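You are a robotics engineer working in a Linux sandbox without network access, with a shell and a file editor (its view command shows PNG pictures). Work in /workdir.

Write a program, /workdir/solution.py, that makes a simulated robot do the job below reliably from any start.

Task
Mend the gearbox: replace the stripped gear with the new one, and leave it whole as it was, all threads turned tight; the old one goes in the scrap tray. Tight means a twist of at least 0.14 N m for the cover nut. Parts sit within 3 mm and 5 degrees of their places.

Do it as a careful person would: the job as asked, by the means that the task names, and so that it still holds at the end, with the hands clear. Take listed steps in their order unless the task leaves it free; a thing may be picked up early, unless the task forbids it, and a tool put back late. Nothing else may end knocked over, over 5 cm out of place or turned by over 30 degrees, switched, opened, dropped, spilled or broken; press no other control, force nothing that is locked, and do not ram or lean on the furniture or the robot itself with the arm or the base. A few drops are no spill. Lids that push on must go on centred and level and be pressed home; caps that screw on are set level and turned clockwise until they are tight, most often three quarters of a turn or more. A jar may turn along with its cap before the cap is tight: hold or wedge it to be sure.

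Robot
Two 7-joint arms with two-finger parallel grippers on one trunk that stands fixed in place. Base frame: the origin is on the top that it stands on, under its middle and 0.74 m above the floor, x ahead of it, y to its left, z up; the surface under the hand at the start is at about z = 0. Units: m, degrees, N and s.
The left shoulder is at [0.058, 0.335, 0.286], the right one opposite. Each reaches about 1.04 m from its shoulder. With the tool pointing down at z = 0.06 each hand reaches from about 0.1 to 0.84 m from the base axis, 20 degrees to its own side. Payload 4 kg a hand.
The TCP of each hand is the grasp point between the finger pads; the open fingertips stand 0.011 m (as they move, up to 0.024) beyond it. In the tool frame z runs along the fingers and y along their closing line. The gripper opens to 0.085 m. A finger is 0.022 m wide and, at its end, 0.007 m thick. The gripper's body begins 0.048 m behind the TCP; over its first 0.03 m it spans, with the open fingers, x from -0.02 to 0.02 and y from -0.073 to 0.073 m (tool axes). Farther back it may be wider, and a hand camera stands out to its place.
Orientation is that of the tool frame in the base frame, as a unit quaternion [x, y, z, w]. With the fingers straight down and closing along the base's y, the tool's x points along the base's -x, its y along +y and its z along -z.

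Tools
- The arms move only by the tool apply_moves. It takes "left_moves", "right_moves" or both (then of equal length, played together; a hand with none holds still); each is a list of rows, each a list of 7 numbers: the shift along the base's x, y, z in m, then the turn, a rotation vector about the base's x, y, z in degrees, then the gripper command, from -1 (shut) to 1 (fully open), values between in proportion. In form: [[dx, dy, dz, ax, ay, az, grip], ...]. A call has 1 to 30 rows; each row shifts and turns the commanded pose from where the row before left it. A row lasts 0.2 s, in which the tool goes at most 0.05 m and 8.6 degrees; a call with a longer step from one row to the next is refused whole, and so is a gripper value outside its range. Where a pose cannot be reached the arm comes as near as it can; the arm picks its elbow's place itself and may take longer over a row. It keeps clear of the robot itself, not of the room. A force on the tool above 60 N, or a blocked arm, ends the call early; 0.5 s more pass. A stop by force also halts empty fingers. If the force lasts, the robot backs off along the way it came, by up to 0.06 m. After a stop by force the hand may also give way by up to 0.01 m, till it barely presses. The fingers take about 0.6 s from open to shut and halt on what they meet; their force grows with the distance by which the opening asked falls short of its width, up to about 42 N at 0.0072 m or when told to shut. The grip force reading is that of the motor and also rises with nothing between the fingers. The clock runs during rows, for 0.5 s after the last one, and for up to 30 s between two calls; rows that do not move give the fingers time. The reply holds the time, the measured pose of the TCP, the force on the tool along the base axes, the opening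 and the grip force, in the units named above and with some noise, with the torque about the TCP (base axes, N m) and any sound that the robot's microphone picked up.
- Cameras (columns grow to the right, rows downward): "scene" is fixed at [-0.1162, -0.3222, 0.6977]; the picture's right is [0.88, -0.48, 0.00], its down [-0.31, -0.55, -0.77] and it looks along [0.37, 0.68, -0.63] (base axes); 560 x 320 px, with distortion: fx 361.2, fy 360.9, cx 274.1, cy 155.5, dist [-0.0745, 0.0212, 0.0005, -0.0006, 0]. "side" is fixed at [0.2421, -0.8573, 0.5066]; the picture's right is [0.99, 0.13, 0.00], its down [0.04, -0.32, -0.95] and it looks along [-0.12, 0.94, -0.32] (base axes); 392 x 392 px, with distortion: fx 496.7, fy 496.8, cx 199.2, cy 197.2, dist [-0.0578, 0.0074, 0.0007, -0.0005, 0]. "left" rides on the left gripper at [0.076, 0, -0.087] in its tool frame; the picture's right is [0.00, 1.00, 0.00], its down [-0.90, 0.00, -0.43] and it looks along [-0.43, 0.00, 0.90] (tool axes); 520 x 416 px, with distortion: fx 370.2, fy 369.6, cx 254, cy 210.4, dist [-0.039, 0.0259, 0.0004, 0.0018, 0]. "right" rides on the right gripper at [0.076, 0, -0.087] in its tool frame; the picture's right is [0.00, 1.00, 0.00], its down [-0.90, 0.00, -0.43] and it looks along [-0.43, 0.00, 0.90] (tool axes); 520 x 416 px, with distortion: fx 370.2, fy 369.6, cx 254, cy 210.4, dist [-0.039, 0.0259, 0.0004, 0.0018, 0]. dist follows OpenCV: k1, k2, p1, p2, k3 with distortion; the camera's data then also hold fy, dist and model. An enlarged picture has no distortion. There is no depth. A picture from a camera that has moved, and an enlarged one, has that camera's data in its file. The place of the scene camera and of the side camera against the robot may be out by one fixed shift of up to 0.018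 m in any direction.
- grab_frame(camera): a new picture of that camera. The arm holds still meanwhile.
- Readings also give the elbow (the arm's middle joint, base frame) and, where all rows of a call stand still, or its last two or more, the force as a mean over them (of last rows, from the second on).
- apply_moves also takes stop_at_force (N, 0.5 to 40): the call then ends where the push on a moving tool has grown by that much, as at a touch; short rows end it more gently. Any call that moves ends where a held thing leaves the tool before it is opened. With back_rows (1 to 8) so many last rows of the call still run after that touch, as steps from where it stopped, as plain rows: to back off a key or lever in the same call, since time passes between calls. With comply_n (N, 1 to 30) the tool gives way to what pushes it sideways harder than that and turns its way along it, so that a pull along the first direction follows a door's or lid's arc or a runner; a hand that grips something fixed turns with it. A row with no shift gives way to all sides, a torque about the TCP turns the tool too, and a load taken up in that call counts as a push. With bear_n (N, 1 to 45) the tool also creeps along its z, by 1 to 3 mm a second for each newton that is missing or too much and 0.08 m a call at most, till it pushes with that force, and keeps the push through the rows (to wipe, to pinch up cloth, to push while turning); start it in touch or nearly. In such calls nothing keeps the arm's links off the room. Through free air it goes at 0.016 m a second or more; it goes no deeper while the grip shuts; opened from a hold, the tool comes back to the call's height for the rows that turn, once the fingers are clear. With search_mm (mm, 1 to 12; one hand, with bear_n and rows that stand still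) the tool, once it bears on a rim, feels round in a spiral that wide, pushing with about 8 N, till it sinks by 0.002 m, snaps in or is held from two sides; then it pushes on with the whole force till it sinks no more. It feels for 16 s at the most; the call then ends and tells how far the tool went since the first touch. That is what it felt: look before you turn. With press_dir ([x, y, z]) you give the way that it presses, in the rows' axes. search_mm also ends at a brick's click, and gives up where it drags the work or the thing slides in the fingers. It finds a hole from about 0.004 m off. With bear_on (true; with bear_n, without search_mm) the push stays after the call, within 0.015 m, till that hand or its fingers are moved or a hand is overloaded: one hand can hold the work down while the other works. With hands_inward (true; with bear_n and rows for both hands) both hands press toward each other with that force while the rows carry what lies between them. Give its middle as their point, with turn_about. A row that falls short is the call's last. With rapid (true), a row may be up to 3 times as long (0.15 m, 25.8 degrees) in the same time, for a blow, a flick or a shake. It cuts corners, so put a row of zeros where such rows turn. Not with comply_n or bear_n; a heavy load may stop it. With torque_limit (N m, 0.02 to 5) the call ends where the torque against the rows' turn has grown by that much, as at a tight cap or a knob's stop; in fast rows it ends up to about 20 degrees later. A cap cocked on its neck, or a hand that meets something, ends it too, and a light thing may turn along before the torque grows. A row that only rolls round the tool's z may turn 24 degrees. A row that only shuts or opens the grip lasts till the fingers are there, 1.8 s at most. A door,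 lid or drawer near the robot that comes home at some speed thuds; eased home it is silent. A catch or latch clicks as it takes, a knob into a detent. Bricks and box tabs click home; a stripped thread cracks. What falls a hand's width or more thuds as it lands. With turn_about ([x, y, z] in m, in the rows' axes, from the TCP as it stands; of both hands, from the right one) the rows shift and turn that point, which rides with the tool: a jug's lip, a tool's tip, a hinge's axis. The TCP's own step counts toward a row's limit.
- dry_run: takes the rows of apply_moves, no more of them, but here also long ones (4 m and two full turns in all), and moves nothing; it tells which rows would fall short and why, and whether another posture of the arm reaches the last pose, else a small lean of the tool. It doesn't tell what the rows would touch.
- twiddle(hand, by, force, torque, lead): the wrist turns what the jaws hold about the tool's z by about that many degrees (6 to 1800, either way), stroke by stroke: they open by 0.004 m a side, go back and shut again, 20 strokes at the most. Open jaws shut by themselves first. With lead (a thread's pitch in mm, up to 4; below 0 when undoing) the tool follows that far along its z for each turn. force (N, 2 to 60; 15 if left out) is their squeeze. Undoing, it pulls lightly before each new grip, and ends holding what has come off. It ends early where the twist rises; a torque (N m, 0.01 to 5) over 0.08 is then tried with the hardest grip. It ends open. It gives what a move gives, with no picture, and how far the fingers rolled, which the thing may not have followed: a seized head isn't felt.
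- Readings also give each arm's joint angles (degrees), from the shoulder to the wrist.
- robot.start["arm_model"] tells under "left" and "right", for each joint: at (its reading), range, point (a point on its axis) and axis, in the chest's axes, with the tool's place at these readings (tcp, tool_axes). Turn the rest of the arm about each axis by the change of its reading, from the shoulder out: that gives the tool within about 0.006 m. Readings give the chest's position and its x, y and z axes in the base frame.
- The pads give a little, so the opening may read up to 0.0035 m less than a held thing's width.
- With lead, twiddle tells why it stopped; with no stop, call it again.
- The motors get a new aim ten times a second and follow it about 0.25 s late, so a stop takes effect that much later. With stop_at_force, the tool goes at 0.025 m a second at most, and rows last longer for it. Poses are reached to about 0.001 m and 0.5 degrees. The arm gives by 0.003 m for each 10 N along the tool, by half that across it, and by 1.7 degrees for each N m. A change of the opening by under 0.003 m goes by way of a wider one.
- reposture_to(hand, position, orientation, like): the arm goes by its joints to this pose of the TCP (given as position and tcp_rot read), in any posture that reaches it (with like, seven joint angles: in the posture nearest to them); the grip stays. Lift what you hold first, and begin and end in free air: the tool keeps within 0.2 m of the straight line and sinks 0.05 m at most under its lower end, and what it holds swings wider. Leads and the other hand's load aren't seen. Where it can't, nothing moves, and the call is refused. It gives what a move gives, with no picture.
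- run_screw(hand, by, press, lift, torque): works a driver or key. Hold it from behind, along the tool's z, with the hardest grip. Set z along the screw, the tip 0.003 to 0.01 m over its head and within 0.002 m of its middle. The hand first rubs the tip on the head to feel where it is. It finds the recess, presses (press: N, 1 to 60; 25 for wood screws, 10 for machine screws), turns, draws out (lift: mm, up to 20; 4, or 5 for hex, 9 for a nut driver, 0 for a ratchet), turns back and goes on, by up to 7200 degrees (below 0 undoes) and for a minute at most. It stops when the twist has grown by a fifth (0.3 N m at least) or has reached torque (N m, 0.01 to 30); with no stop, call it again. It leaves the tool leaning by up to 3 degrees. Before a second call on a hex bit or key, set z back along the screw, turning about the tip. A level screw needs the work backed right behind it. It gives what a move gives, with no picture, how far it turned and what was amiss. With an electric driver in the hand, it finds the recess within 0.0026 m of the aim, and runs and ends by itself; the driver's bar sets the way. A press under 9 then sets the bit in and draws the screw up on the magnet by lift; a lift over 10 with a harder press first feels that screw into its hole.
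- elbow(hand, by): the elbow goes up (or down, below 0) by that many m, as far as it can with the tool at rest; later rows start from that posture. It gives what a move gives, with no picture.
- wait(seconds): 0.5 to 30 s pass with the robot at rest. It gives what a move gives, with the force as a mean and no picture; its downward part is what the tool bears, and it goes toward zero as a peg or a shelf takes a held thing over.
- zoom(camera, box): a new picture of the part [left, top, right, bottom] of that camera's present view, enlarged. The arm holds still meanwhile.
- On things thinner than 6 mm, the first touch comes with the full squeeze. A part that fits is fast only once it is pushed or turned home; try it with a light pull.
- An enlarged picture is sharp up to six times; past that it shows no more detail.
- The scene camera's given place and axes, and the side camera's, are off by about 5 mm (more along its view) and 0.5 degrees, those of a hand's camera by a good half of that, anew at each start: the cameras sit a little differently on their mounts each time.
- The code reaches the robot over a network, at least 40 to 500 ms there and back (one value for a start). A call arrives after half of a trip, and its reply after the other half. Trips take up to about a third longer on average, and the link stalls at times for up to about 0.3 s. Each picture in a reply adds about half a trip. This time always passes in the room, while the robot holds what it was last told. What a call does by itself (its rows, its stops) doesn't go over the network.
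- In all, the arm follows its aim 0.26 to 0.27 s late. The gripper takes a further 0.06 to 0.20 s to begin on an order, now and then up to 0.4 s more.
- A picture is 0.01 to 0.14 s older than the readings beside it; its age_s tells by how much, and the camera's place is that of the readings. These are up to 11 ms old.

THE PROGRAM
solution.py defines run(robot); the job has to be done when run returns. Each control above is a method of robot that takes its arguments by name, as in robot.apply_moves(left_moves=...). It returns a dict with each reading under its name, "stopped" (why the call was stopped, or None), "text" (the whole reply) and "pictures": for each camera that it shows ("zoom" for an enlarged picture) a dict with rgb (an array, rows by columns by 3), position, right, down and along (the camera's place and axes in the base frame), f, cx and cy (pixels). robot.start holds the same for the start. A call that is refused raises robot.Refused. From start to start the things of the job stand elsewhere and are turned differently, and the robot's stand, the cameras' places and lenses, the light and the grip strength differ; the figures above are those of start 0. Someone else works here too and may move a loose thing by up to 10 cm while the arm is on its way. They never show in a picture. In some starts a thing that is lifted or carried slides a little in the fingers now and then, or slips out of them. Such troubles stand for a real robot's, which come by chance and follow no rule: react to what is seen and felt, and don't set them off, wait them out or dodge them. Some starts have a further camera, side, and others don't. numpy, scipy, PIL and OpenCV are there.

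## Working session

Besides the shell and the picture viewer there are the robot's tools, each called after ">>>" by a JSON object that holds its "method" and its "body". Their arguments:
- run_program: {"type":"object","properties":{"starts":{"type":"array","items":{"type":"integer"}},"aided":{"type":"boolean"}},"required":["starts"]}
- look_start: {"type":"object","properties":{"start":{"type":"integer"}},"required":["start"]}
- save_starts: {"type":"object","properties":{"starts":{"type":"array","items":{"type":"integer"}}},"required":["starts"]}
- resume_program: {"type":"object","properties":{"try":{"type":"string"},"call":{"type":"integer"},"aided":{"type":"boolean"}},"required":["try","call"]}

Start 0 reads:
time_s: 0.0
left_position: [0.4336, 0.6149, 0.2902]
left_tcp_rot: [0.0, 1.0, 0.0, 0.0]
left_contact_force: [-0.6, -0.7, -0.1]
left_moment: [-0.01, -0.01, 0.03]
left_grip_width: 0.0851
left_grasp_force: 0.1
left_joint angles: [-22.4, 23.5, 23.0, 81.2, -9.2, 77.2, -134.3]
left_elbow: [0.2153, 0.398, 0.6723]
right_position: [0.3737, 0.0426, 0.245]
right_tcp_rot: [-0.001, 1.0, 0.0, 0.0]
right_contact_force: [0.5, 0.2, -0.1]
right_moment: [0.0, 0.02, 0.01]
right_grip_width: 0.0849
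right_grasp_force: 0.2
right_joint angles: [48.7, 27.1, -1.6, 82.7, 0.8, 70.3, 129.6]
right_elbow: [0.1899, -0.1881, 0.6619]
chest position: [-0.0003, 0.0002, 0.2859]
chest axes: [[1.0, 0.0004, 0.0], [-0.0004, 1.0, 0.0], [0.0, 0.0, 1.0]]
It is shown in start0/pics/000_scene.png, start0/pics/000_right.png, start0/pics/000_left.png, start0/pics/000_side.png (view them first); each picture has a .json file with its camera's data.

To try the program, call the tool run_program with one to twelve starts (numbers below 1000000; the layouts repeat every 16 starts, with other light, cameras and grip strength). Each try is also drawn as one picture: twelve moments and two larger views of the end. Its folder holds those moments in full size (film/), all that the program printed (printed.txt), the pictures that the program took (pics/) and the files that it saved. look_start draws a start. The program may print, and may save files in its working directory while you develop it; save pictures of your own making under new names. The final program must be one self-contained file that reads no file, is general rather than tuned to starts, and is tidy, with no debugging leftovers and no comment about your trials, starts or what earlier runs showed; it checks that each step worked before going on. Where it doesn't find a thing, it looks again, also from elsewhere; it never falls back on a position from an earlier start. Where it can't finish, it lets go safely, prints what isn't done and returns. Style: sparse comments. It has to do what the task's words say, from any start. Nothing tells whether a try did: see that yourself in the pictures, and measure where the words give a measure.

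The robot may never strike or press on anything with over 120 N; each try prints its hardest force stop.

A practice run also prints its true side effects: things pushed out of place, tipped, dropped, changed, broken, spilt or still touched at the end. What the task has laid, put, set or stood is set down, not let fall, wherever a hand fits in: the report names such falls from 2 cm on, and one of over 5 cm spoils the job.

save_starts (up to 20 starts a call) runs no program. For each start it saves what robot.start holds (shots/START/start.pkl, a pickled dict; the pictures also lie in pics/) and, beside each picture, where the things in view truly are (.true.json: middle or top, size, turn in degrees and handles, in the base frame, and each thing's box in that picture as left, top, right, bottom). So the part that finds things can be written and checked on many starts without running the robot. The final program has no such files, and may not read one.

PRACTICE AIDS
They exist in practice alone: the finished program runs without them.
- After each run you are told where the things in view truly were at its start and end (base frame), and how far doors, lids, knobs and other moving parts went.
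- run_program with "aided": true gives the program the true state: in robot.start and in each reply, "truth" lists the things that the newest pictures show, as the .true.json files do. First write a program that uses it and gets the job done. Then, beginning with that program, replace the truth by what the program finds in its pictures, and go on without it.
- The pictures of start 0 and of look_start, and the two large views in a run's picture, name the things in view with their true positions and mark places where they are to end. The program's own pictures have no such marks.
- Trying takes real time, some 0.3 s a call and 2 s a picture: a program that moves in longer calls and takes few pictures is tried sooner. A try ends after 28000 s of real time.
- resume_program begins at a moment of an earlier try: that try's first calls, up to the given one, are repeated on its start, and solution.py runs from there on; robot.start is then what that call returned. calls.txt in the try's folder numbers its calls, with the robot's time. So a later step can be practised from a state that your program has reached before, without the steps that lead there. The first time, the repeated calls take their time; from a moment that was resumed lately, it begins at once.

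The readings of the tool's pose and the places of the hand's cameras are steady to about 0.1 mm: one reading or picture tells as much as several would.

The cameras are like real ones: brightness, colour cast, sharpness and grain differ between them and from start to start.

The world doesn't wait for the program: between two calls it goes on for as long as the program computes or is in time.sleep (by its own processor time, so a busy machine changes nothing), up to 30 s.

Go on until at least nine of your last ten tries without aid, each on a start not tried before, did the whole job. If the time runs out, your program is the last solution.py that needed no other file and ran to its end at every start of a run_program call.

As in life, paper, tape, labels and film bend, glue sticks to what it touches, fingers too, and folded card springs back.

```bash
cd /workdir; ls -laR . | head -50; for f in start0/pics/*.json; do echo $f; cat $f; echo; done; nproc; free -g; python3 -V; pip list 2>/dev/null
```

```text
.:
total 16
drwxr-xr-x  4 agent agent 4096 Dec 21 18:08 .
drwxr-xr-x 22 root  root  4096 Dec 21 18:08 ..
drwxr-xr-x  2 agent agent 4096 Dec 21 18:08 pics
drwxr-xr-x  3 agent agent 4096 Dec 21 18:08 start0

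./pics:
total 8
drwxr-xr-x 2 agent agent 4096 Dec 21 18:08 .
drwxr-xr-x 4 agent agent 4096 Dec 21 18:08 ..

./start0:
total 12
drwxr-xr-x 3 agent agent 4096 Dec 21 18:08 .
drwxr-xr-x 4 agent agent 4096 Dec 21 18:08 ..
drwxr-xr-x 2 agent agent 4096 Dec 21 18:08 pics

./start0/pics:
total 968
drwxr-xr-x 2 agent agent   4096 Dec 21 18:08 .
drwxr-xr-x 3 agent agent   4096 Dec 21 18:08 ..
-rw-r--r-- 1 agent agent    270 Jan  1  1970 000_left.json
-rw-r--r-- 1 agent agent 213201 Jan  1  1970 000_left.png
-rw-r--r-- 1 agent agent    268 Jan  1  1970 000_right.json
-rw-r--r-- 1 agent agent 261640 Jan  1  1970 000_right.png
-rw-r--r-- 1 agent agent    279 Jan  1  1970 000_scene.json
-rw-r--r-- 1 agent agent 265412 Jan  1  1970 000_scene.png
-rw-r--r-- 1 agent agent    277 Jan  1  1970 000_side.json
-rw-r--r-- 1 agent agent 221006 Jan  1  1970 000_side.png
start0/pics/000_left.json
{"position": [0.3567, 0.6153, 0.3763], "right": [0.0002, 1.0, 0.0002], "down": [0.903, -0.0002, 0.4296], "along": [0.4296, 0.0001, -0.903], "f": 370.2, "cx": 254.0, "cy": 210.4, "fy": 369.6, "dist": [-0.039, 0.0259, 0.0004, 0.0018, 0], "model": "radial", "age_s": 0.044}
start0/pics/000_right.json
{"position": [0.2992, 0.0432, 0.3315], "right": [-0.0, 1.0, -0.0003], "down": [0.903, 0.0001, 0.4296], "along": [0.4296, -0.0003, -0.903], "f": 370.2, "cx": 254.0, "cy": 210.4, "fy": 369.6, "dist": [-0.039, 0.0259, 0.0004, 0.0018, 0], "model": "radial", "age_s": 0.03}
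start0/pics/000_scene.json
{"position": [-0.1162, -0.3222, 0.6977], "right": [0.8757, -0.4828, 0.0], "down": [-0.3058, -0.5547, -0.7738], "along": [0.3736, 0.6777, -0.6334], "f": 361.2, "cx": 274.1, "cy": 155.5, "fy": 360.9, "dist": [-0.0745, 0.0212, 0.0005, -0.0006, 0], "model": "radial", "age_s": 0.033}
start0/pics/000_side.json
{"position": [0.2421, -0.8573, 0.5066], "right": [0.9914, 0.1309, 0.0], "down": [0.0422, -0.3197, -0.9466], "along": [-0.1239, 0.9384, -0.3225], "f": 496.7, "cx": 199.2, "cy": 197.2, "fy": 496.8, "dist": [-0.0578, 0.0074, 0.0007, -0.0005, 0], "model": "radial", "age_s": 0.021}
2
               total        used        free      shared  buff/cache   available
Mem:               3           0           3           0           0           3
Swap:              0           0           0
Python 3.13.15
```

View /workdir/start0/pics/000_scene.png

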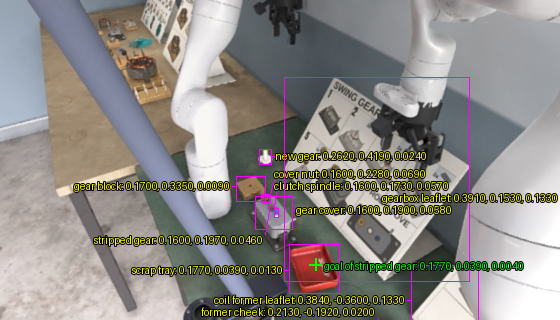

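View /workdir/start0/pics/000_right.png

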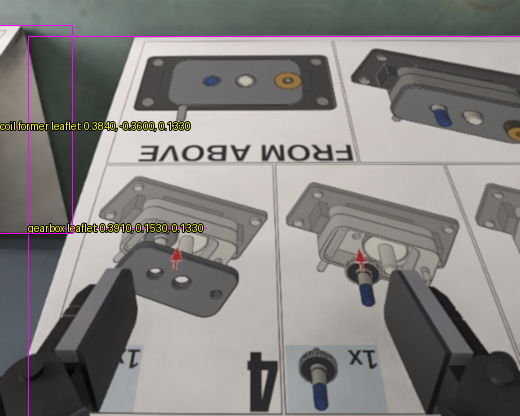

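View /workdir/start0/pics/000_left.png

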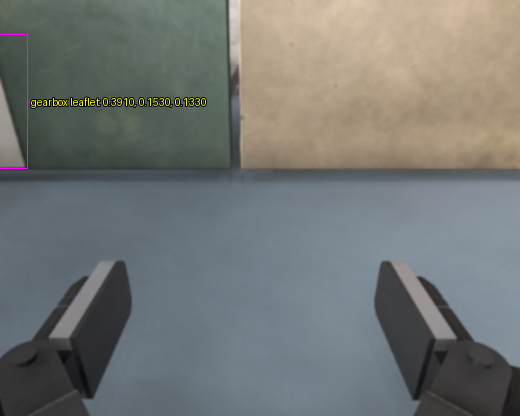

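View /workdir/start0/pics/000_side.png

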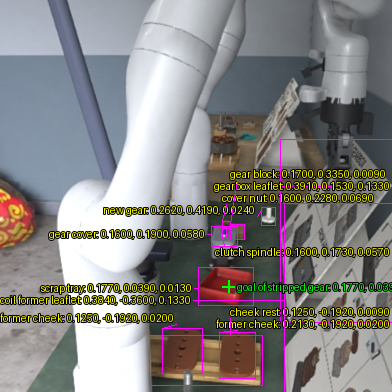

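>>> {"method": "save_starts", "body": {"starts": [0,1,2,3,4,5,6,7,8,9,10,11,12,13,14,15]}}

```text
shots/0: start.pkl, pics/000_scene.true.json, pics/000_right.true.json, pics/000_left.true.json, pics/000_side.true.json
shots/1: start.pkl, pics/000_scene.true.json, pics/000_right.true.json, pics/000_left.true.json, pics/000_side.true.json
shots/2: start.pkl, pics/000_scene.true.json, pics/000_right.true.json, pics/000_left.true.json, pics/000_side.true.json
shots/3: start.pkl, pics/000_scene.true.json, pics/000_right.true.json, pics/000_left.true.json, pics/000_side.true.json
shots/4: start.pkl, pics/000_scene.true.json, pics/000_right.true.json, pics/000_left.true.json, pics/000_side.true.json
shots/5: start.pkl, pics/000_scene.true.json, pics/000_right.true.json, pics/000_left.true.json, pics/000_side.true.json
shots/6: start.pkl, pics/000_scene.true.json, pics/000_right.true.json, pics/000_left.true.json, pics/000_side.true.json
shots/7: start.pkl, pics/000_scene.true.json, pics/000_right.true.json, pics/000_left.true.json, pics/000_side.true.json
shots/8: start.pkl, pics/000_scene.true.json, pics/000_right.true.json, pics/000_left.true.json, pics/000_side.true.json
shots/9: start.pkl, pics/000_scene.true.json, pics/000_right.true.json, pics/000_left.true.json, pics/000_side.true.json
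shots/10: start.pkl, pics/000_scene.true.json, pics/000_right.true.json, pics/000_left.true.json, pics/000_side.true.json
shots/11: start.pkl, pics/000_scene.true.json, pics/000_right.true.json, pics/000_left.true.json, pics/000_side.true.json
shots/12: start.pkl, pics/000_scene.true.json, pics/000_right.true.json, pics/000_left.true.json, pics/000_side.true.json
shots/13: start.pkl, pics/000_scene.true.json, pics/000_right.true.json, pics/000_left.true.json, pics/000_side.true.json
shots/14: start.pkl, pics/000_scene.true.json, pics/000_right.true.json, pics/000_left.true.json, pics/000_side.true.json
shots/15: start.pkl, pics/000_scene.true.json, pics/000_right.true.json, pics/000_left.true.json, pics/000_side.true.json
```

```bash
cd /workdir; ls -R shots | head -40; for f in shots/0/pics/*.true.json; do echo $f; cat $f; echo; done; python3 -c "
import numpy, scipy, cv2, PIL; print(numpy.__version__, scipy.__version__, cv2.__version__, PIL.__version__)
import matplotlib"
```

```text
shots:
0
1
10
11
12
13
14
15
2
3
4
5
6
7
8
9

shots/0:
pics
start.pkl

shots/0/pics:
000_left.json
000_left.png
000_left.true.json
000_right.json
000_right.png
000_right.true.json
000_scene.json
000_scene.png
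000_scene.true.json
000_side.json
000_side.png
000_side.true.json

shots/1:
pics
start.pkl

shots/0/pics/000_left.true.json
{"time_s": 0.0, "things": [{"name": "new gear", "centre": [0.262, 0.419, 0.024], "size": [0.036, 0.036, 0.048], "yaw": -95.0, "tilt": 0, "foot_top_z": [0.0, 0.048]}, {"name": "clutch spindle", "centre": [0.16, 0.173, 0.057], "size": [0.027, 0.027, 0.059], "yaw": -90.0, "tilt": 0, "foot_top_z": [0.027, 0.086]}, {"name": "gear cover", "centre": [0.16, 0.19, 0.058], "size": [0.096, 0.054, 0.008], "yaw": -90.0, "tilt": 0, "foot_top_z": [0.054, 0.062]}, {"name": "cover nut", "centre": [0.16, 0.228, 0.069], "size": [0.02, 0.02, 0.014], "yaw": -90.0, "tilt": 0, "foot_top_z": [0.062, 0.076]}, {"name": "stripped gear", "centre": [0.16, 0.197, 0.046], "size": [0.036, 0.036, 0.048], "yaw": -90.0, "tilt": 0, "foot_top_z": [0.022, 0.07]}, {"name": "scrap tray", "top": [0.177, 0.039, 0.004], "size": [0.094, 0.079], "yaw": -106.0}, {"name": "gearbox leaflet", "centre": [0.391, 0.153, 0.133], "size": [0.42, 0.193, 0.265], "yaw": -89.0, "tilt": 0, "foot_top_z": [0.0, 0.265], "box": [-12, 34, 27, 168]}, {"name": "scrap tray", "centre": [0.177, 0.039, 0.013], "size": [0.1, 0.085, 0.025], "yaw": -106.0, "tilt": 0, "foot_top_z": [0.0, 0.025]}, {"name": "former cheek", "centre": [0.213, -0.192, 0.02], "size": [0.11, 0.054, 0.005], "yaw": -88.0, "tilt": 0, "foot_top_z": [0.017, 0.022]}, {"name": "former cheek", "centre": [0.125, -0.192, 0.02], "size": [0.11, 0.054, 0.005], "yaw": -90.0, "tilt": 0, "foot_top_z": [0.017, 0.022]}, {"name": "cheek rest", "centre": [0.125, -0.192, 0.009], "size": [0.096, 0.25, 0.017], "yaw": -90.0, "tilt": 0, "foot_top_z": [0.0, 0.017]}, {"name": "gear block", "centre": [0.17, 0.335, 0.009], "size": [0.06, 0.06, 0.018], "yaw": -90.0, "tilt": 0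, "foot_top_z": [0.0, 0.018]}, {"name": "coil former leaflet", "centre": [0.384, -0.36, 0.133], "size": [0.42, 0.193, 0.265], "yaw": -90.0, "tilt": 0, "foot_top_z": [0.0, 0.265]}]}
shots/0/pics/000_right.true.json
{"time_s": 0.0, "things": [{"name": "new gear", "centre": [0.262, 0.419, 0.024], "size": [0.036, 0.036, 0.048], "yaw": -95.0, "tilt": 0, "foot_top_z": [0.0, 0.048]}, {"name": "clutch spindle", "centre": [0.16, 0.173, 0.057], "size": [0.027, 0.027, 0.059], "yaw": -90.0, "tilt": 0, "foot_top_z": [0.027, 0.086]}, {"name": "gear cover", "centre": [0.16, 0.19, 0.058], "size": [0.096, 0.054, 0.008], "yaw": -90.0, "tilt": 0, "foot_top_z": [0.054, 0.062]}, {"name": "cover nut", "centre": [0.16, 0.228, 0.069], "size": [0.02, 0.02, 0.014], "yaw": -90.0, "tilt": 0, "foot_top_z": [0.062, 0.076]}, {"name": "stripped gear", "centre": [0.16, 0.197, 0.046], "size": [0.036, 0.036, 0.048], "yaw": -90.0, "tilt": 0, "foot_top_z": [0.022, 0.07]}, {"name": "scrap tray", "top": [0.177, 0.039, 0.004], "size": [0.094, 0.079], "yaw": -106.0}, {"name": "gearbox leaflet", "centre": [0.391, 0.153, 0.133], "size": [0.42, 0.193, 0.265], "yaw": -89.0, "tilt": 0, "foot_top_z": [0.0, 0.265], "box": [28, 36, 523, 425]}, {"name": "scrap tray", "centre": [0.177, 0.039, 0.013], "size": [0.1, 0.085, 0.025], "yaw": -106.0, "tilt": 0, "foot_top_z": [0.0, 0.025]}, {"name": "former cheek", "centre": [0.213, -0.192, 0.02], "size": [0.11, 0.054, 0.005], "yaw": -88.0, "tilt": 0, "foot_top_z": [0.017, 0.022]}, {"name": "former cheek", "centre": [0.125, -0.192, 0.02], "size": [0.11, 0.054, 0.005], "yaw": -90.0, "tilt": 0, "foot_top_z": [0.017, 0.022]}, {"name": "cheek rest", "centre": [0.125, -0.192, 0.009], "size": [0.096, 0.25, 0.017], "yaw": -90.0, "tilt": 0, "foot_top_z": [0.0, 0.017]}, {"name": "gear block",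 "centre": [0.17, 0.335, 0.009], "size": [0.06, 0.06, 0.018], "yaw": -90.0, "tilt": 0, "foot_top_z": [0.0, 0.018]}, {"name": "coil former leaflet", "centre": [0.384, -0.36, 0.133], "size": [0.42, 0.193, 0.265], "yaw": -90.0, "tilt": 0, "foot_top_z": [0.0, 0.265], "box": [-12, 25, 72, 233]}]}
shots/0/pics/000_scene.true.json
{"time_s": 0.0, "things": [{"name": "new gear", "centre": [0.262, 0.419, 0.024], "size": [0.036, 0.036, 0.048], "yaw": -95.0, "tilt": 0, "foot_top_z": [0.0, 0.048], "box": [259, 149, 271, 164]}, {"name": "clutch spindle", "centre": [0.16, 0.173, 0.057], "size": [0.027, 0.027, 0.059], "yaw": -90.0, "tilt": 0, "foot_top_z": [0.027, 0.086], "box": [274, 208, 278, 217]}, {"name": "gear cover", "centre": [0.16, 0.19, 0.058], "size": [0.096, 0.054, 0.008], "yaw": -90.0, "tilt": 0, "foot_top_z": [0.054, 0.062], "box": [255, 196, 292, 229]}, {"name": "cover nut", "centre": [0.16, 0.228, 0.069], "size": [0.02, 0.02, 0.014], "yaw": -90.0, "tilt": 0, "foot_top_z": [0.062, 0.076], "box": [261, 194, 270, 202]}, {"name": "stripped gear", "centre": [0.16, 0.197, 0.046], "size": [0.036, 0.036, 0.048], "yaw": -90.0, "tilt": 0, "foot_top_z": [0.022, 0.07], "box": [269, 205, 274, 211]}, {"name": "scrap tray", "top": [0.177, 0.039, 0.004], "size": [0.094, 0.079], "yaw": -106.0}, {"name": "gearbox leaflet", "centre": [0.391, 0.153, 0.133], "size": [0.42, 0.193, 0.265], "yaw": -89.0, "tilt": 0, "foot_top_z": [0.0, 0.265], "box": [284, 77, 469, 281]}, {"name": "scrap tray", "centre": [0.177, 0.039, 0.013], "size": [0.1, 0.085, 0.025], "yaw": -106.0, "tilt": 0, "foot_top_z": [0.0, 0.025], "box": [289, 244, 339, 293]}, {"name": "former cheek", "centre": [0.213, -0.192, 0.02], "size": [0.11, 0.054, 0.005], "yaw": -88.0, "tilt": 0, "foot_top_z": [0.017, 0.022], "box": [381, 323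, 394, 326]}, {"name": "former cheek", "centre": [0.125, -0.192, 0.02], "size": [0.11, 0.054, 0.005], "yaw": -90.0, "tilt": 0, "foot_top_z": [0.017, 0.022]}, {"name": "cheek rest", "centre": [0.125, -0.192, 0.009], "size": [0.096, 0.25, 0.017], "yaw": -90.0, "tilt": 0, "foot_top_z": [0.0, 0.017]}, {"name": "gear block", "centre": [0.17, 0.335, 0.009], "size": [0.06, 0.06, 0.018], "yaw": -90.0, "tilt": 0, "foot_top_z": [0.0, 0.018], "box": [236, 176, 265, 201]}, {"name": "coil former leaflet", "centre": [0.384, -0.36, 0.133], "size": [0.42, 0.193, 0.265], "yaw": -90.0, "tilt": 0, "foot_top_z": [0.0, 0.265], "box": [411, 265, 478, 325]}]}
shots/0/pics/000_side.true.json
{"time_s": 0.0, "things": [{"name": "new gear", "centre": [0.262, 0.419, 0.024], "size": [0.036, 0.036, 0.048], "yaw": -95.0, "tilt": 0, "foot_top_z": [0.0, 0.048], "box": [261, 207, 275, 225]}, {"name": "clutch spindle", "centre": [0.16, 0.173, 0.057], "size": [0.027, 0.027, 0.059], "yaw": -90.0, "tilt": 0, "foot_top_z": [0.027, 0.086], "box": [222, 226, 226, 237]}, {"name": "gear cover", "centre": [0.16, 0.19, 0.058], "size": [0.096, 0.054, 0.008], "yaw": -90.0, "tilt": 0, "foot_top_z": [0.054, 0.062], "box": [211, 226, 237, 246]}, {"name": "cover nut", "centre": [0.16, 0.228, 0.069], "size": [0.02, 0.02, 0.014], "yaw": -90.0, "tilt": 0, "foot_top_z": [0.062, 0.076], "box": [222, 221, 230, 228]}, {"name": "stripped gear", "centre": [0.16, 0.197, 0.046], "size": [0.036, 0.036, 0.048], "yaw": -90.0, "tilt": 0, "foot_top_z": [0.022, 0.07]}, {"name": "scrap tray", "top": [0.177, 0.039, 0.004], "size": [0.094, 0.079], "yaw": -106.0}, {"name": "gearbox leaflet", "centre": [0.391, 0.153, 0.133], "size": [0.42, 0.193, 0.265], "yaw": -89.0, "tilt": 0, "foot_top_z": [0.0, 0.265], "box": [280, 139, 392, 322]}, {"name":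 "scrap tray", "centre": [0.177, 0.039, 0.013], "size": [0.1, 0.085, 0.025], "yaw": -106.0, "tilt": 0, "foot_top_z": [0.0, 0.025], "box": [198, 267, 253, 305]}, {"name": "former cheek", "centre": [0.213, -0.192, 0.02], "size": [0.11, 0.054, 0.005], "yaw": -88.0, "tilt": 0, "foot_top_z": [0.017, 0.022], "box": [219, 332, 255, 378]}, {"name": "former cheek", "centre": [0.125, -0.192, 0.02], "size": [0.11, 0.054, 0.005], "yaw": -90.0, "tilt": 0, "foot_top_z": [0.017, 0.022], "box": [162, 328, 202, 373]}, {"name": "cheek rest", "centre": [0.125, -0.192, 0.009], "size": [0.096, 0.25, 0.017], "yaw": -90.0, "tilt": 0, "foot_top_z": [0.0, 0.017], "box": [149, 335, 262, 385]}, {"name": "gear block", "centre": [0.17, 0.335, 0.009], "size": [0.06, 0.06, 0.018], "yaw": -90.0, "tilt": 0, "foot_top_z": [0.0, 0.018], "box": [230, 224, 244, 239]}, {"name": "coil former leaflet", "centre": [0.384, -0.36, 0.133], "size": [0.42, 0.193, 0.265], "yaw": -90.0, "tilt": 0, "foot_top_z": [0.0, 0.265], "box": [284, 203, 401, 399]}]}
2.3.5 1.16.1 4.12.0 12.3.0Traceback (most recent call last):
  File "<string>", line 3, in <module>
    import matplotlib
ModuleNotFoundError: No module named 'matplotlib'
```

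```bash
cd /workdir; mkdir -p dev tmp; cat > dev/s1.py <<'E'
import json,pickle,numpy as np,cv2
for s in range(16):
    d=pickle.load(open(f'shots/{s}/start.pkl','rb'))
    t=json.load(open(f'shots/{s}/pics/000_scene.true.json'))
    print('==',s,list(d['pictures'].keys()),d['left_position'],d['right_position'],d['chest position'],d['chest axes'][0], 'scene',d['pictures']['scene']['position'],d['pictures']['scene']['along'])
    for th in t['things']:
        print('   ',th['name'],th.get('centre',th.get('top')),th['size'],th['yaw'],th.get('box'))
d=pickle.load(open(f'shots/0/start.pkl','rb'))
for k,v in d.items():
    if k!='pictures': print(k,repr(v))
for k,v in d['pictures']['scene'].items():
    if k!='rgb': print(k,repr(v))
ims=[cv2.imread(f'shots/{s}/pics/000_scene.png') for s in range(16)]
print([i.shape for i in ims])
ims=[cv2.resize(i,(560,320)) for i in ims]
cv2.imwrite('tmp/sc_a.png',np.vstack([np.hstack(ims[i:i+2]) for i in range(0,8,2)]))
cv2.imwrite('tmp/sc_b.png',np.vstack([np.hstack(ims[i:i+2]) for i in range(8,16,2)]))
E
python3 dev/s1.py
```

```text
== 0 ['scene', 'right', 'left', 'side'] [0.4336, 0.6149, 0.2902] [0.3737, 0.0426, 0.245] [-0.0003, 0.0002, 0.2859] [1.0, 0.0004, 0.0] scene [-0.1162 -0.3222  0.6977] [ 0.3736  0.6777 -0.6334]
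    new gear [0.262, 0.419, 0.024] [0.036, 0.036, 0.048] -95.0 [259, 149, 271, 164]
    clutch spindle [0.16, 0.173, 0.057] [0.027, 0.027, 0.059] -90.0 [274, 208, 278, 217]
    gear cover [0.16, 0.19, 0.058] [0.096, 0.054, 0.008] -90.0 [255, 196, 292, 229]
    cover nut [0.16, 0.228, 0.069] [0.02, 0.02, 0.014] -90.0 [261, 194, 270, 202]
    stripped gear [0.16, 0.197, 0.046] [0.036, 0.036, 0.048] -90.0 [269, 205, 274, 211]
    scrap tray [0.177, 0.039, 0.004] [0.094, 0.079] -106.0 None
    gearbox leaflet [0.391, 0.153, 0.133] [0.42, 0.193, 0.265] -89.0 [284, 77, 469, 281]
    scrap tray [0.177, 0.039, 0.013] [0.1, 0.085, 0.025] -106.0 [289, 244, 339, 293]
    former cheek [0.213, -0.192, 0.02] [0.11, 0.054, 0.005] -88.0 [381, 323, 394, 326]
    former cheek [0.125, -0.192, 0.02] [0.11, 0.054, 0.005] -90.0 None
    cheek rest [0.125, -0.192, 0.009] [0.096, 0.25, 0.017] -90.0 None
    gear block [0.17, 0.335, 0.009] [0.06, 0.06, 0.018] -90.0 [236, 176, 265, 201]
    coil former leaflet [0.384, -0.36, 0.133] [0.42, 0.193, 0.265] -90.0 [411, 265, 478, 325]
== 1 ['scene', 'right', 'left', 'side'] [0.389, 0.4925, 0.3072] [0.3732, 0.0474, 0.3059] [-0.0001, 0.0002, 0.2857] [1.0, 0.0, 0.0] scene [-0.2584 -0.3779  0.6108] [ 0.4354  0.7405 -0.5119]
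    new gear [0.239, 0.323, 0.024] [0.036, 0.036, 0.048] 78.0 [290, 174, 305, 191]
    clutch spindle [0.16, 0.173, 0.057] [0.027, 0.027, 0.059] -90.0 [304, 203, 309, 214]
    gear cover [0.16, 0.19, 0.058] [0.096, 0.054, 0.008] -90.0 [282, 194, 323, 226]
    cover nut [0.16, 0.228, 0.069] [0.02, 0.02, 0.014] -90.0 [288, 192, 297, 201]
    stripped gear [0.16, 0.197, 0.046] [0.036, 0.036, 0.048] -90.0 [297, 202, 303, 209]
    scrap tray [0.011, 0.18, 0.004] [0.094, 0.079] 171.0 None
    gearbox leaflet [0.39, 0.182, 0.133] [0.42, 0.193, 0.265] -89.0 [299, 70, 497, 268]
    gear block [0.17, 0.335, 0.009] [0.06, 0.06, 0.018] -90.0 [266, 181, 288, 204]
    former cheek [0.213, -0.192, 0.02] [0.11, 0.054, 0.005] -88.0 [428, 314, 460, 324]
== 2 ['scene', 'right', 'left', 'side'] [0.4134, 0.5428, 0.3475] [0.3716, 0.0577, 0.2662] [-0.0001, 0.0, 0.2858] [1.0, 0.0004, 0.0] scene [-0.2526 -0.3106  0.6968] [ 0.4611  0.6753 -0.5757]
    new gear [0.241, 0.186, 0.024] [0.036, 0.036, 0.048] 70.0 [315, 207, 331, 225]
    clutch spindle [0.16, 0.173, 0.057] [0.027, 0.027, 0.059] -90.0 [298, 212, 303, 223]
    gear cover [0.16, 0.19, 0.058] [0.096, 0.054, 0.008] -90.0 [276, 202, 317, 235]
    cover nut [0.16, 0.228, 0.069] [0.02, 0.02, 0.014] -90.0 [282, 200, 291, 209]
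    stripped gear [0.16, 0.197, 0.046] [0.036, 0.036, 0.048] -90.0 [291, 211, 297, 217]
    scrap tray [0.044, 0.172, 0.004] [0.094, 0.079] -12.0 None
    gearbox leaflet [0.391, 0.178, 0.133] [0.42, 0.193, 0.265] -90.0 [291, 74, 483, 272]
    former cheek [0.213, -0.192, 0.02] [0.11, 0.054, 0.005] -88.0 [420, 319, 443, 326]
    gear block [0.17, 0.335, 0.009] [0.06, 0.06, 0.018] -90.0 [259, 185, 279, 209]
    former cheek [0.125, -0.192, 0.02] [0.11, 0.054, 0.005] -90.0 None
    scrap tray [0.044, 0.172, 0.013] [0.1, 0.085, 0.025] -12.0 [230, 241, 285, 283]
    cheek rest [0.125, -0.192, 0.009] [0.096, 0.25, 0.017] -90.0 None
== 3 ['scene', 'right', 'left', 'side'] [0.4046, 0.6134, 0.3169] [0.3762, 0.0039, 0.271] [0.0001, -0.0001, 0.2857] [1.0, 0.0, 0.0] scene [-0.2426 -0.2617  0.7133] [ 0.5282  0.5678 -0.6314]
    new gear [0.238, 0.304, 0.024] [0.036, 0.036, 0.048] 177.0 [258, 169, 271, 185]
    clutch spindle [0.16, 0.173, 0.057] [0.027, 0.027, 0.059] -90.0 [274, 199, 278, 209]
    gear cover [0.16, 0.19, 0.058] [0.096, 0.054, 0.008] -90.0 [252, 189, 291, 221]
    cover nut [0.16, 0.228, 0.069] [0.02, 0.02, 0.014] -90.0 [257, 189, 265, 197]
    stripped gear [0.16, 0.197, 0.046] [0.036, 0.036, 0.048] -90.0 [267, 198, 271, 204]
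    scrap tray [0.141, 0.032, 0.004] [0.094, 0.079] -103.0 None
    gearbox leaflet [0.384, 0.193, 0.133] [0.42, 0.193, 0.265] -89.0 [255, 66, 424, 240]
    scrap tray [0.141, 0.032, 0.013] [0.1, 0.085, 0.025] -103.0 [286, 235, 339, 286]
    former cheek [0.213, -0.192, 0.02] [0.11, 0.054, 0.005] -88.0 [389, 282, 444, 326]
    former cheek [0.125, -0.192, 0.02] [0.11, 0.054, 0.005] -90.0 [364, 310, 400, 326]
    coil former leaflet [0.384, -0.36, 0.133] [0.42, 0.193, 0.265] -90.0 [414, 156, 540, 318]
    cheek rest [0.125, -0.192, 0.009] [0.096, 0.25, 0.017] -90.0 [372, 282, 444, 326]
== 4 ['scene', 'right', 'left', 'side'] [0.3927, 0.4889, 0.3751] [0.3726, 0.0515, 0.2452] [0.0, 0.0, 0.2858] [1.0, 0.0004, 0.0] scene [-0.1074 -0.4238  0.6956] [ 0.2586  0.7634 -0.5919]
    new gear [0.05, 0.146, 0.024] [0.036, 0.036, 0.048] -16.0 [246, 225, 262, 243]
    clutch spindle [0.16, 0.173, 0.057] [0.027, 0.027, 0.059] -90.0 [291, 197, 297, 207]
    gear cover [0.16, 0.19, 0.058] [0.096, 0.054, 0.008] -90.0 [276, 188, 307, 217]
    cover nut [0.16, 0.228, 0.069] [0.02, 0.02, 0.014] -90.0 [283, 184, 291, 193]
    stripped gear [0.16, 0.197, 0.046] [0.036, 0.036, 0.048] -90.0 [288, 195, 293, 201]
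    scrap tray [0.123, 0.037, 0.004] [0.094, 0.079] -91.0 None
    gearbox leaflet [0.36, 0.206, 0.133] [0.42, 0.193, 0.265] -85.0 [291, 78, 431, 266]
    scrap tray [0.123, 0.037, 0.013] [0.1, 0.085, 0.025] -91.0 [280, 240, 324, 288]
    former cheek [0.213, -0.192, 0.02] [0.11, 0.054, 0.005] -88.0 [366, 316, 393, 326]
    former cheek [0.125, -0.192, 0.02] [0.11, 0.054, 0.005] -90.0 None
    gear block [0.17, 0.335, 0.009] [0.06, 0.06, 0.018] -90.0 [264, 170, 289, 191]
    cheek rest [0.125, -0.192, 0.009] [0.096, 0.25, 0.017] -90.0 None
    coil former leaflet [0.384, -0.36, 0.133] [0.42, 0.193, 0.265] -90.0 [408, 216, 567, 325]
== 5 ['scene', 'right', 'left', 'side'] [0.3872, 0.4932, 0.36] [0.3752, 0.0283, 0.3401] [-0.0001, 0.0002, 0.2859] [1.0, 0.0, 0.0] scene [-0.1096 -0.2436  0.8187] [ 0.35    0.6132 -0.7082]
    new gear [0.229, 0.102, 0.024] [0.036, 0.036, 0.048] -15.0 [322, 243, 338, 260]
    clutch spindle [0.16, 0.223, 0.057] [0.027, 0.027, 0.059] -90.0 [277, 209, 281, 219]
    gear cover [0.16, 0.24, 0.058] [0.096, 0.054, 0.008] -90.0 [258, 196, 293, 231]
    cover nut [0.16, 0.278, 0.069] [0.02, 0.02, 0.014] -90.0 [264, 194, 271, 203]
    stripped gear [0.16, 0.247, 0.046] [0.036, 0.036, 0.048] -90.0 [271, 206, 277, 212]
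    scrap tray [0.071, 0.169, 0.004] [0.094, 0.079] -8.0 None
    gearbox leaflet [0.385, 0.264, 0.133] [0.42, 0.193, 0.265] -88.0 [272, 61, 444, 259]
    former cheek [0.213, -0.142, 0.02] [0.11, 0.054, 0.005] -88.0 [377, 323, 393, 326]
    coil former leaflet [0.384, -0.31, 0.133] [0.42, 0.193, 0.265] -90.0 [408, 212, 567, 326]
    gear block [0.17, 0.385, 0.009] [0.06, 0.06, 0.018] -90.0 [238, 171, 267, 197]
    former cheek [0.125, -0.142, 0.02] [0.11, 0.054, 0.005] -90.0 None
== 6 ['scene', 'right', 'left', 'side'] [0.4025, 0.4833, 0.2978] [0.3738, 0.0424, 0.3031] [0.0001, -0.0002, 0.2858] [1.0, 0.0, 0.0] scene [-0.0926 -0.3195  0.7508] [ 0.3536  0.6293 -0.692 ]
    new gear [0.249, 0.389, 0.024] [0.036, 0.036, 0.048] -141.0 [251, 142, 264, 156]
    clutch spindle [0.16, 0.173, 0.057] [0.027, 0.027, 0.059] -90.0 [263, 197, 267, 207]
    gear cover [0.16, 0.19, 0.058] [0.096, 0.054, 0.008] -90.0 [244, 184, 280, 219]
    cover nut [0.16, 0.228, 0.069] [0.02, 0.02, 0.014] -90.0 [250, 182, 258, 192]
    stripped gear [0.16, 0.197, 0.046] [0.036, 0.036, 0.048] -90.0 [258, 194, 263, 201]
    scrap tray [0.209, 0.003, 0.004] [0.094, 0.079] -124.0 None
    gearbox leaflet [0.389, 0.204, 0.133] [0.42, 0.193, 0.265] -90.0 [266, 52, 436, 253]
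    scrap tray [0.209, 0.003, 0.013] [0.1, 0.085, 0.025] -124.0 [302, 240, 343, 288]
    gear block [0.17, 0.335, 0.009] [0.06, 0.06, 0.018] -90.0 [225, 162, 255, 188]
    former cheek [0.213, -0.192, 0.02] [0.11, 0.054, 0.005] -88.0 [357, 313, 389, 327]
    former cheek [0.125, -0.192, 0.02] [0.11, 0.054, 0.005] -90.0 None
== 7 ['scene', 'right', 'left', 'side'] [0.4352, 0.4512, 0.3658] [0.3762, 0.0002, 0.2774] [-0.0, 0.0, 0.286] [1.0, 0.0, 0.0] scene [-0.1489 -0.2664  0.8559] [ 0.3927  0.5538 -0.7342]
    new gear [0.085, 0.101, 0.024] [0.036, 0.036, 0.048] -32.0 [256, 238, 271, 253]
    clutch spindle [0.16, 0.173, 0.057] [0.027, 0.027, 0.059] -90.0 [270, 197, 273, 205]
    gear cover [0.16, 0.19, 0.058] [0.096, 0.054, 0.008] -90.0 [251, 185, 285, 216]
    cover nut [0.16, 0.228, 0.069] [0.02, 0.02, 0.014] -90.0 [257, 184, 264, 193]
    stripped gear [0.16, 0.197, 0.046] [0.036, 0.036, 0.048] -90.0 None
    scrap tray [0.168, -0.001, 0.004] [0.094, 0.079] -79.0 None
    gearbox leaflet [0.379, 0.157, 0.133] [0.42, 0.193, 0.265] -90.0 [268, 73, 425, 252]
    scrap tray [0.168, -0.001, 0.013] [0.1, 0.085, 0.025] -79.0 [289, 235, 337, 282]
    former cheek [0.213, -0.192, 0.02] [0.11, 0.054, 0.005] -88.0 [359, 285, 403, 326]
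    former cheek [0.125, -0.192, 0.02] [0.11, 0.054, 0.005] -90.0 [331, 308, 364, 326]
    coil former leaflet [0.384, -0.36, 0.133] [0.42, 0.193, 0.265] -90.0 [386, 186, 567, 326]
    cheek rest [0.125, -0.192, 0.009] [0.096, 0.25, 0.017] -90.0 [324, 284, 405, 327]
== 8 ['scene', 'right', 'left', 'side'] [0.3653, 0.5095, 0.3656] [0.3712, 0.0599, 0.3055] [-0.0001, -0.0, 0.2856] [1.0, 0.0, 0.0] scene [-0.0954 -0.315   0.7046] [ 0.3875  0.6732 -0.6298]
    new gear [0.242, 0.301, 0.024] [0.036, 0.036, 0.048] -83.0 [265, 176, 279, 192]
    clutch spindle [0.16, 0.173, 0.057] [0.027, 0.027, 0.059] -90.0 [267, 209, 271, 219]
    gear cover [0.16, 0.19, 0.058] [0.096, 0.054, 0.008] -90.0 [248, 197, 284, 231]
    cover nut [0.16, 0.228, 0.069] [0.02, 0.02, 0.014] -90.0 [254, 196, 262, 204]
    stripped gear [0.16, 0.197, 0.046] [0.036, 0.036, 0.048] -90.0 [262, 207, 266, 213]
    scrap tray [0.175, 0.06, 0.004] [0.094, 0.079] 11.0 None
    gearbox leaflet [0.384, 0.19, 0.133] [0.42, 0.193, 0.265] -90.0 [270, 75, 439, 270]
    scrap tray [0.175, 0.06, 0.013] [0.1, 0.085, 0.025] 11.0 [271, 237, 327, 287]
    former cheek [0.213, -0.192, 0.02] [0.11, 0.054, 0.005] -88.0 [370, 323, 385, 326]
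    gear block [0.17, 0.335, 0.009] [0.06, 0.06, 0.018] -90.0 [230, 177, 258, 202]
== 9 ['scene', 'right', 'left', 'side'] [0.4256, 0.4606, 0.2794] [0.3756, 0.0188, 0.3011] [0.0, -0.0002, 0.2859] [1.0, 0.0004, 0.0] scene [-0.1943 -0.2152  0.8498] [ 0.4186  0.4972 -0.7599]
    new gear [0.041, 0.111, 0.024] [0.036, 0.036, 0.048] -163.0 [259, 244, 270, 258]
    clutch spindle [0.16, 0.173, 0.057] [0.027, 0.027, 0.059] -90.0 [281, 190, 285, 199]
    gear cover [0.16, 0.19, 0.058] [0.096, 0.054, 0.008] -90.0 [259, 176, 298, 211]
    cover nut [0.16, 0.228, 0.069] [0.02, 0.02, 0.014] -90.0 [265, 176, 272, 186]
    stripped gear [0.16, 0.197, 0.046] [0.036, 0.036, 0.048] -90.0 [274, 187, 279, 193]
    scrap tray [0.14, 0.022, 0.004] [0.094, 0.079] -74.0 None
    gearbox leaflet [0.36, 0.202, 0.133] [0.42, 0.193, 0.265] -92.0 [258, 41, 432, 235]
    scrap tray [0.14, 0.022, 0.013] [0.1, 0.085, 0.025] -74.0 [293, 230, 346, 281]
    former cheek [0.213, -0.192, 0.02] [0.11, 0.054, 0.005] -88.0 [390, 279, 440, 326]
    gear block [0.17, 0.335, 0.009] [0.06, 0.06, 0.018] -90.0 [231, 155, 262, 182]
    former cheek [0.125, -0.192, 0.02] [0.11, 0.054, 0.005] -90.0 [363, 306, 401, 327]
    coil former leaflet [0.384, -0.36, 0.133] [0.42, 0.193, 0.265] -90.0 [417, 165, 543, 326]
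    cheek rest [0.125, -0.192, 0.009] [0.096, 0.25, 0.017] -90.0 [358, 278, 442, 327]
== 10 ['scene', 'right', 'left', 'side'] [0.4306, 0.5806, 0.3484] [0.3761, 0.0079, 0.3419] [-0.0, 0.0, 0.2857] [1.0, 0.0004, 0.0] scene [-0.3334 -0.3748  0.621 ] [ 0.5489  0.674  -0.4944]
    new gear [0.064, 0.218, 0.024] [0.036, 0.036, 0.048] -33.0 [238, 218, 254, 237]
    clutch spindle [0.16, 0.173, 0.057] [0.027, 0.027, 0.059] -90.0 [288, 198, 293, 209]
    gear cover [0.16, 0.19, 0.058] [0.096, 0.054, 0.008] -90.0 [276, 192, 306, 220]
    cover nut [0.16, 0.228, 0.069] [0.02, 0.02, 0.014] -90.0 [273, 190, 279, 199]
    stripped gear [0.16, 0.197, 0.046] [0.036, 0.036, 0.048] -90.0 [281, 199, 286, 205]
    scrap tray [0.126, 0.012, 0.004] [0.094, 0.079] -117.0 None
    gearbox leaflet [0.356, 0.119, 0.133] [0.42, 0.193, 0.265] -91.0 [281, 83, 475, 273]
    former cheek [0.213, -0.192, 0.02] [0.11, 0.054, 0.005] -88.0 [412, 286, 470, 326]
    scrap tray [0.126, 0.012, 0.013] [0.1, 0.085, 0.025] -117.0 [309, 247, 357, 295]
== 11 ['scene', 'right', 'left', 'side'] [0.4205, 0.5994, 0.3303] [0.3705, 0.0655, 0.3354] [-0.0001, 0.0, 0.2859] [1.0, 0.0, 0.0] scene [-0.0786 -0.4071  0.6346] [ 0.1892  0.8084 -0.5574]
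    new gear [0.081, 0.05, 0.024] [0.036, 0.036, 0.048] -161.0 None
    clutch spindle [0.16, 0.173, 0.057] [0.027, 0.027, 0.059] -90.0 [317, 203, 322, 215]
    gear cover [0.16, 0.19, 0.058] [0.096, 0.054, 0.008] -90.0 [301, 194, 333, 225]
    cover nut [0.16, 0.228, 0.069] [0.02, 0.02, 0.014] -90.0 [308, 190, 317, 200]
    stripped gear [0.16, 0.197, 0.046] [0.036, 0.036, 0.048] -90.0 [313, 202, 318, 208]
    scrap tray [0.196, 0.071, 0.004] [0.094, 0.079] -80.0 None
    gearbox leaflet [0.362, 0.207, 0.133] [0.42, 0.193, 0.265] -89.0 [325, 79, 447, 284]
    scrap tray [0.196, 0.071, 0.013] [0.1, 0.085, 0.025] -80.0 [321, 234, 378, 284]
    former cheek [0.213, -0.192, 0.02] [0.11, 0.054, 0.005] -88.0 None
== 12 ['scene', 'right', 'left', 'side'] [0.3667, 0.4893, 0.375] [0.3762, 0.0004, 0.3522] [0.0001, 0.0, 0.2858] [1.0, 0.0, 0.0] scene [-0.2151 -0.1514  0.8122] [ 0.5307  0.4417 -0.7234]
    new gear [0.264, 0.421, 0.024] [0.036, 0.036, 0.048] 65.0 [220, 153, 232, 167]
    clutch spindle [0.16, 0.173, 0.057] [0.027, 0.027, 0.059] -90.0 [263, 211, 267, 220]
    gear cover [0.16, 0.19, 0.058] [0.096, 0.054, 0.008] -90.0 [241, 200, 279, 232]
    cover nut [0.16, 0.228, 0.069] [0.02, 0.02, 0.014] -90.0 [245, 201, 253, 209]
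    stripped gear [0.16, 0.197, 0.046] [0.036, 0.036, 0.048] -90.0 [256, 209, 260, 215]
    scrap tray [0.189, 0.03, 0.004] [0.094, 0.079] -87.0 None
    gearbox leaflet [0.354, 0.138, 0.133] [0.42, 0.193, 0.265] -93.0 [244, 80, 421, 259]
    scrap tray [0.189, 0.03, 0.013] [0.1, 0.085, 0.025] -87.0 [292, 229, 342, 276]
    former cheek [0.213, -0.192, 0.02] [0.11, 0.054, 0.005] -88.0 [379, 278, 429, 320]
    gear block [0.17, 0.335, 0.009] [0.06, 0.06, 0.018] -90.0 [211, 182, 239, 209]
== 13 ['scene', 'right', 'left', 'side'] [0.3634, 0.4814, 0.3296] [0.376, 0.0009, 0.3044] [-0.0001, -0.0001, 0.2858] [1.0, 0.0004, 0.0] scene [-0.1351 -0.3833  0.6186] [ 0.3969  0.7256 -0.5622]
    new gear [0.245, 0.164, 0.024] [0.036, 0.036, 0.048] -144.0 [298, 197, 314, 216]
    clutch spindle [0.16, 0.173, 0.057] [0.027, 0.027, 0.059] -90.0 [269, 194, 273, 206]
    gear cover [0.16, 0.19, 0.058] [0.096, 0.054, 0.008] -90.0 [249, 185, 287, 217]
    cover nut [0.16, 0.228, 0.069] [0.02, 0.02, 0.014] -90.0 [255, 182, 265, 191]
    stripped gear [0.16, 0.197, 0.046] [0.036, 0.036, 0.048] -90.0 [264, 193, 269, 199]
    scrap tray [0.169, 0.017, 0.004] [0.094, 0.079] -91.0 None
    gearbox leaflet [0.384, 0.19, 0.133] [0.42, 0.193, 0.265] -90.0 [273, 58, 456, 262]
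    scrap tray [0.169, 0.017, 0.013] [0.1, 0.085, 0.025] -91.0 [284, 240, 345, 297]
    former cheek [0.213, -0.192, 0.02] [0.11, 0.054, 0.005] -88.0 [377, 314, 410, 326]
    gear block [0.17, 0.335, 0.009] [0.06, 0.06, 0.018] -90.0 [230, 169, 260, 193]
    coil former leaflet [0.384, -0.36, 0.133] [0.42, 0.193, 0.265] -90.0 [419, 221, 518, 325]
    former cheek [0.125, -0.192, 0.02] [0.11, 0.054, 0.005] -90.0 None
    cheek rest [0.125, -0.192, 0.009] [0.096, 0.25, 0.017] -90.0 [388, 316, 412, 326]
== 14 ['scene', 'right', 'left', 'side'] [0.4348, 0.6141, 0.2928] [0.3765, 0.0067, 0.3496] [0.0001, 0.0, 0.2859] [1.0, 0.0004, 0.0] scene [-0.317  -0.2993  0.7188] [ 0.5377  0.5891 -0.6032]
    new gear [0.066, 0.245, 0.024] [0.036, 0.036, 0.048] -143.0 [227, 210, 243, 228]
    clutch spindle [0.16, 0.173, 0.057] [0.027, 0.027, 0.059] -90.0 [282, 196, 286, 206]
    gear cover [0.16, 0.19, 0.058] [0.096, 0.054, 0.008] -90.0 [267, 187, 299, 217]
    cover nut [0.16, 0.228, 0.069] [0.02, 0.02, 0.014] -90.0 [265, 186, 272, 195]
    stripped gear [0.16, 0.197, 0.046] [0.036, 0.036, 0.048] -90.0 [275, 196, 279, 202]
    scrap tray [0.121, 0.0, 0.004] [0.094, 0.079] -64.0 None
    gearbox leaflet [0.367, 0.194, 0.133] [0.42, 0.193, 0.265] -88.0 [256, 63, 435, 241]
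    former cheek [0.213, -0.192, 0.02] [0.11, 0.054, 0.005] -88.0 [403, 280, 460, 326]
    scrap tray [0.121, 0.0, 0.013] [0.1, 0.085, 0.025] -64.0 [306, 247, 355, 296]
== 15 ['scene', 'right', 'left', 'side'] [0.4236, 0.5916, 0.3351] [0.3723, 0.0547, 0.3171] [0.0, -0.0, 0.2856] [1.0, 0.0004, 0.0] scene [-0.4011 -0.293   1.164 ] [ 0.4361  0.3762 -0.8175]
    new gear [0.06, 0.141, 0.024] [0.036, 0.036, 0.048] 34.0 [259, 193, 267, 203]
    clutch spindle [0.16, 0.173, 0.057] [0.027, 0.027, 0.059] -90.0 None
    gear cover [0.16, 0.19, 0.058] [0.096, 0.054, 0.008] -90.0 [260, 149, 289, 174]
    cover nut [0.16, 0.228, 0.069] [0.02, 0.02, 0.014] -90.0 [262, 150, 268, 157]
    scrap tray [0.13, 0.023, 0.004] [0.094, 0.079] -67.0 None
    gearbox leaflet [0.362, 0.169, 0.133] [0.42, 0.193, 0.265] -96.0 [256, 46, 387, 191]
    scrap tray [0.13, 0.023, 0.013] [0.1, 0.085, 0.025] -67.0 [290, 188, 326, 220]
    former cheek [0.213, -0.192, 0.02] [0.11, 0.054, 0.005] -88.0 [362, 211, 396, 239]
stopped None
text 'time_s: 0.0\nleft_position: [0.4336, 0.6149, 0.2902]\nleft_tcp_rot: [0.0, 1.0, 0.0, 0.0]\nleft_contact_force: [-0.6, -0.7, -0.1]\nleft_moment: [-0.01, -0.01, 0.03]\nleft_grip_width: 0.0851\nleft_grasp_force: 0.1\nleft_joint angles: [-22.4, 23.5, 23.0, 81.2, -9.2, 77.2, -134.3]\nleft_elbow: [0.2153, 0.398, 0.6723]\nright_position: [0.3737, 0.0426, 0.245]\nright_tcp_rot: [-0.001, 1.0, 0.0, 0.0]\nright_contact_force: [0.5, 0.2, -0.1]\nright_moment: [0.0, 0.02, 0.01]\nright_grip_width: 0.0849\nright_grasp_force: 0.2\nright_joint angles: [48.7, 27.1, -1.6, 82.7, 0.8, 70.3, 129.6]\nright_elbow: [0.1899, -0.1881, 0.6619]\nchest position: [-0.0003, 0.0002, 0.2859]\nchest axes: [[1.0, 0.0004, 0.0], [-0.0004, 1.0, 0.0], [0.0, 0.0, 1.0]]'
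time_s 0.0
left_position [0.4336, 0.6149, 0.2902]
left_tcp_rot [0.0, 1.0, 0.0, 0.0]
left_contact_force [-0.6, -0.7, -0.1]
left_moment [-0.01, -0.01, 0.03]
left_grip_width 0.0851
left_grasp_force 0.1
left_joint angles [-22.4, 23.5, 23.0, 81.2, -9.2, 77.2, -134.3]
left_elbow [0.2153, 0.398, 0.6723]
right_position [0.3737, 0.0426, 0.245]
right_tcp_rot [-0.001, 1.0, 0.0, 0.0]
right_contact_force [0.5, 0.2, -0.1]
right_moment [0.0, 0.02, 0.01]
right_grip_width 0.0849
right_grasp_force 0.2
right_joint angles [48.7, 27.1, -1.6, 82.7, 0.8, 70.3, 129.6]
right_elbow [0.1899, -0.1881, 0.6619]
chest position [-0.0003, 0.0002, 0.2859]
chest axes [[1.0, 0.0004, 0.0], [-0.0004, 1.0, 0.0], [0.0, 0.0, 1.0]]
arm_model {'left': {'at': [-22.39, 23.52, 22.96, 81.17, -9.19, 77.15, -134.35], 'range': [[-175.0, 175.0], [-126.0, 126.0], [-175.0, 175.0], [2.0, 145.0], [-175.0, 175.0], [-117.0, 117.0], [-175.0, 175.0]], 'point': [[0.06, 0.33, -0.1283], [0.058, 0.335, 0.0], [0.1332, 0.3728, 0.1929], [0.2151, 0.4003, 0.3848], [0.3615, 0.5411, 0.3375], [0.4338, 0.6148, 0.314], [0.4339, 0.6147, 0.1465]], 'axis': [[0.0, 0.0, -1.0], [-0.3808, 0.9246, 0.0], [0.369, 0.152, 0.9169], [-0.6814, 0.7152, 0.1557], [0.6813, 0.6974, -0.2223], [-0.7153, 0.6988, 0.0], [0.0, 0.0, -1.0]], 'slides': [False, False, False, False, False, False, False], 'tcp': [0.4339, 0.6147, 0.0045], 'tool_axes': [[-1.0, -0.0004, 0.0], [-0.0004, 1.0, 0.0], [0.0, 0.0, -1.0]]}, 'right': {'at': [48.69, 27.08, -1.63, 82.67, 0.79, 70.27, 129.62], 'range': [[-175.0, 175.0], [-126.0, 126.0], [-175.0, 175.0], [2.0, 145.0], [-175.0, 175.0], [-117.0, 117.0], [-175.0, 175.0]], 'point': [[0.06, -0.33, -0.1283], [0.064, -0.3335, 0.0], [0.132, -0.2658, 0.1874], [0.1904, -0.1898, 0.3748], [0.3105, -0.0346, 0.3045], [0.3739, 0.0424, 0.2687], [0.3738, 0.0425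, 0.1012]], 'axis': [[0.0, 0.0, 1.0], [-0.7511, 0.6601, 0.0], [-0.3005, -0.3419, -0.8904], [-0.7675, 0.6409, 0.0129], [-0.5999, -0.7253, 0.3377], [-0.7706, 0.6374, -0.0001], [0.0, 0.0001, 1.0]], 'slides': [False, False, False, False, False, False, False], 'tcp': [0.3738, 0.0425, -0.0408], 'tool_axes': [[-1.0, -0.0005, 0.0], [-0.0005, 1.0, -0.0001], [0.0, -0.0001, -1.0]]}}
position array([-0.1162, -0.3222,  0.6977])
right array([ 0.8757, -0.4828,  0.    ])
down array([-0.3058, -0.5547, -0.7738])
along array([ 0.3736,  0.6777, -0.6334])
f 361.2
cx 274.1
cy 155.5
fy 360.9
dist array([-0.0745,  0.0212,  0.0005, -0.0006,  0.    ])
model 'radial'
age_s 0.033
[(320, 560, 3), (320, 560, 3), (320, 560, 3), (320, 560, 3), (320, 560, 3), (320, 560, 3), (320, 560, 3), (320, 560, 3), (320, 560, 3), (320, 560, 3), (320, 560, 3), (320, 560, 3), (320, 560, 3), (320, 560, 3), (320, 560, 3), (320, 560, 3)]
```

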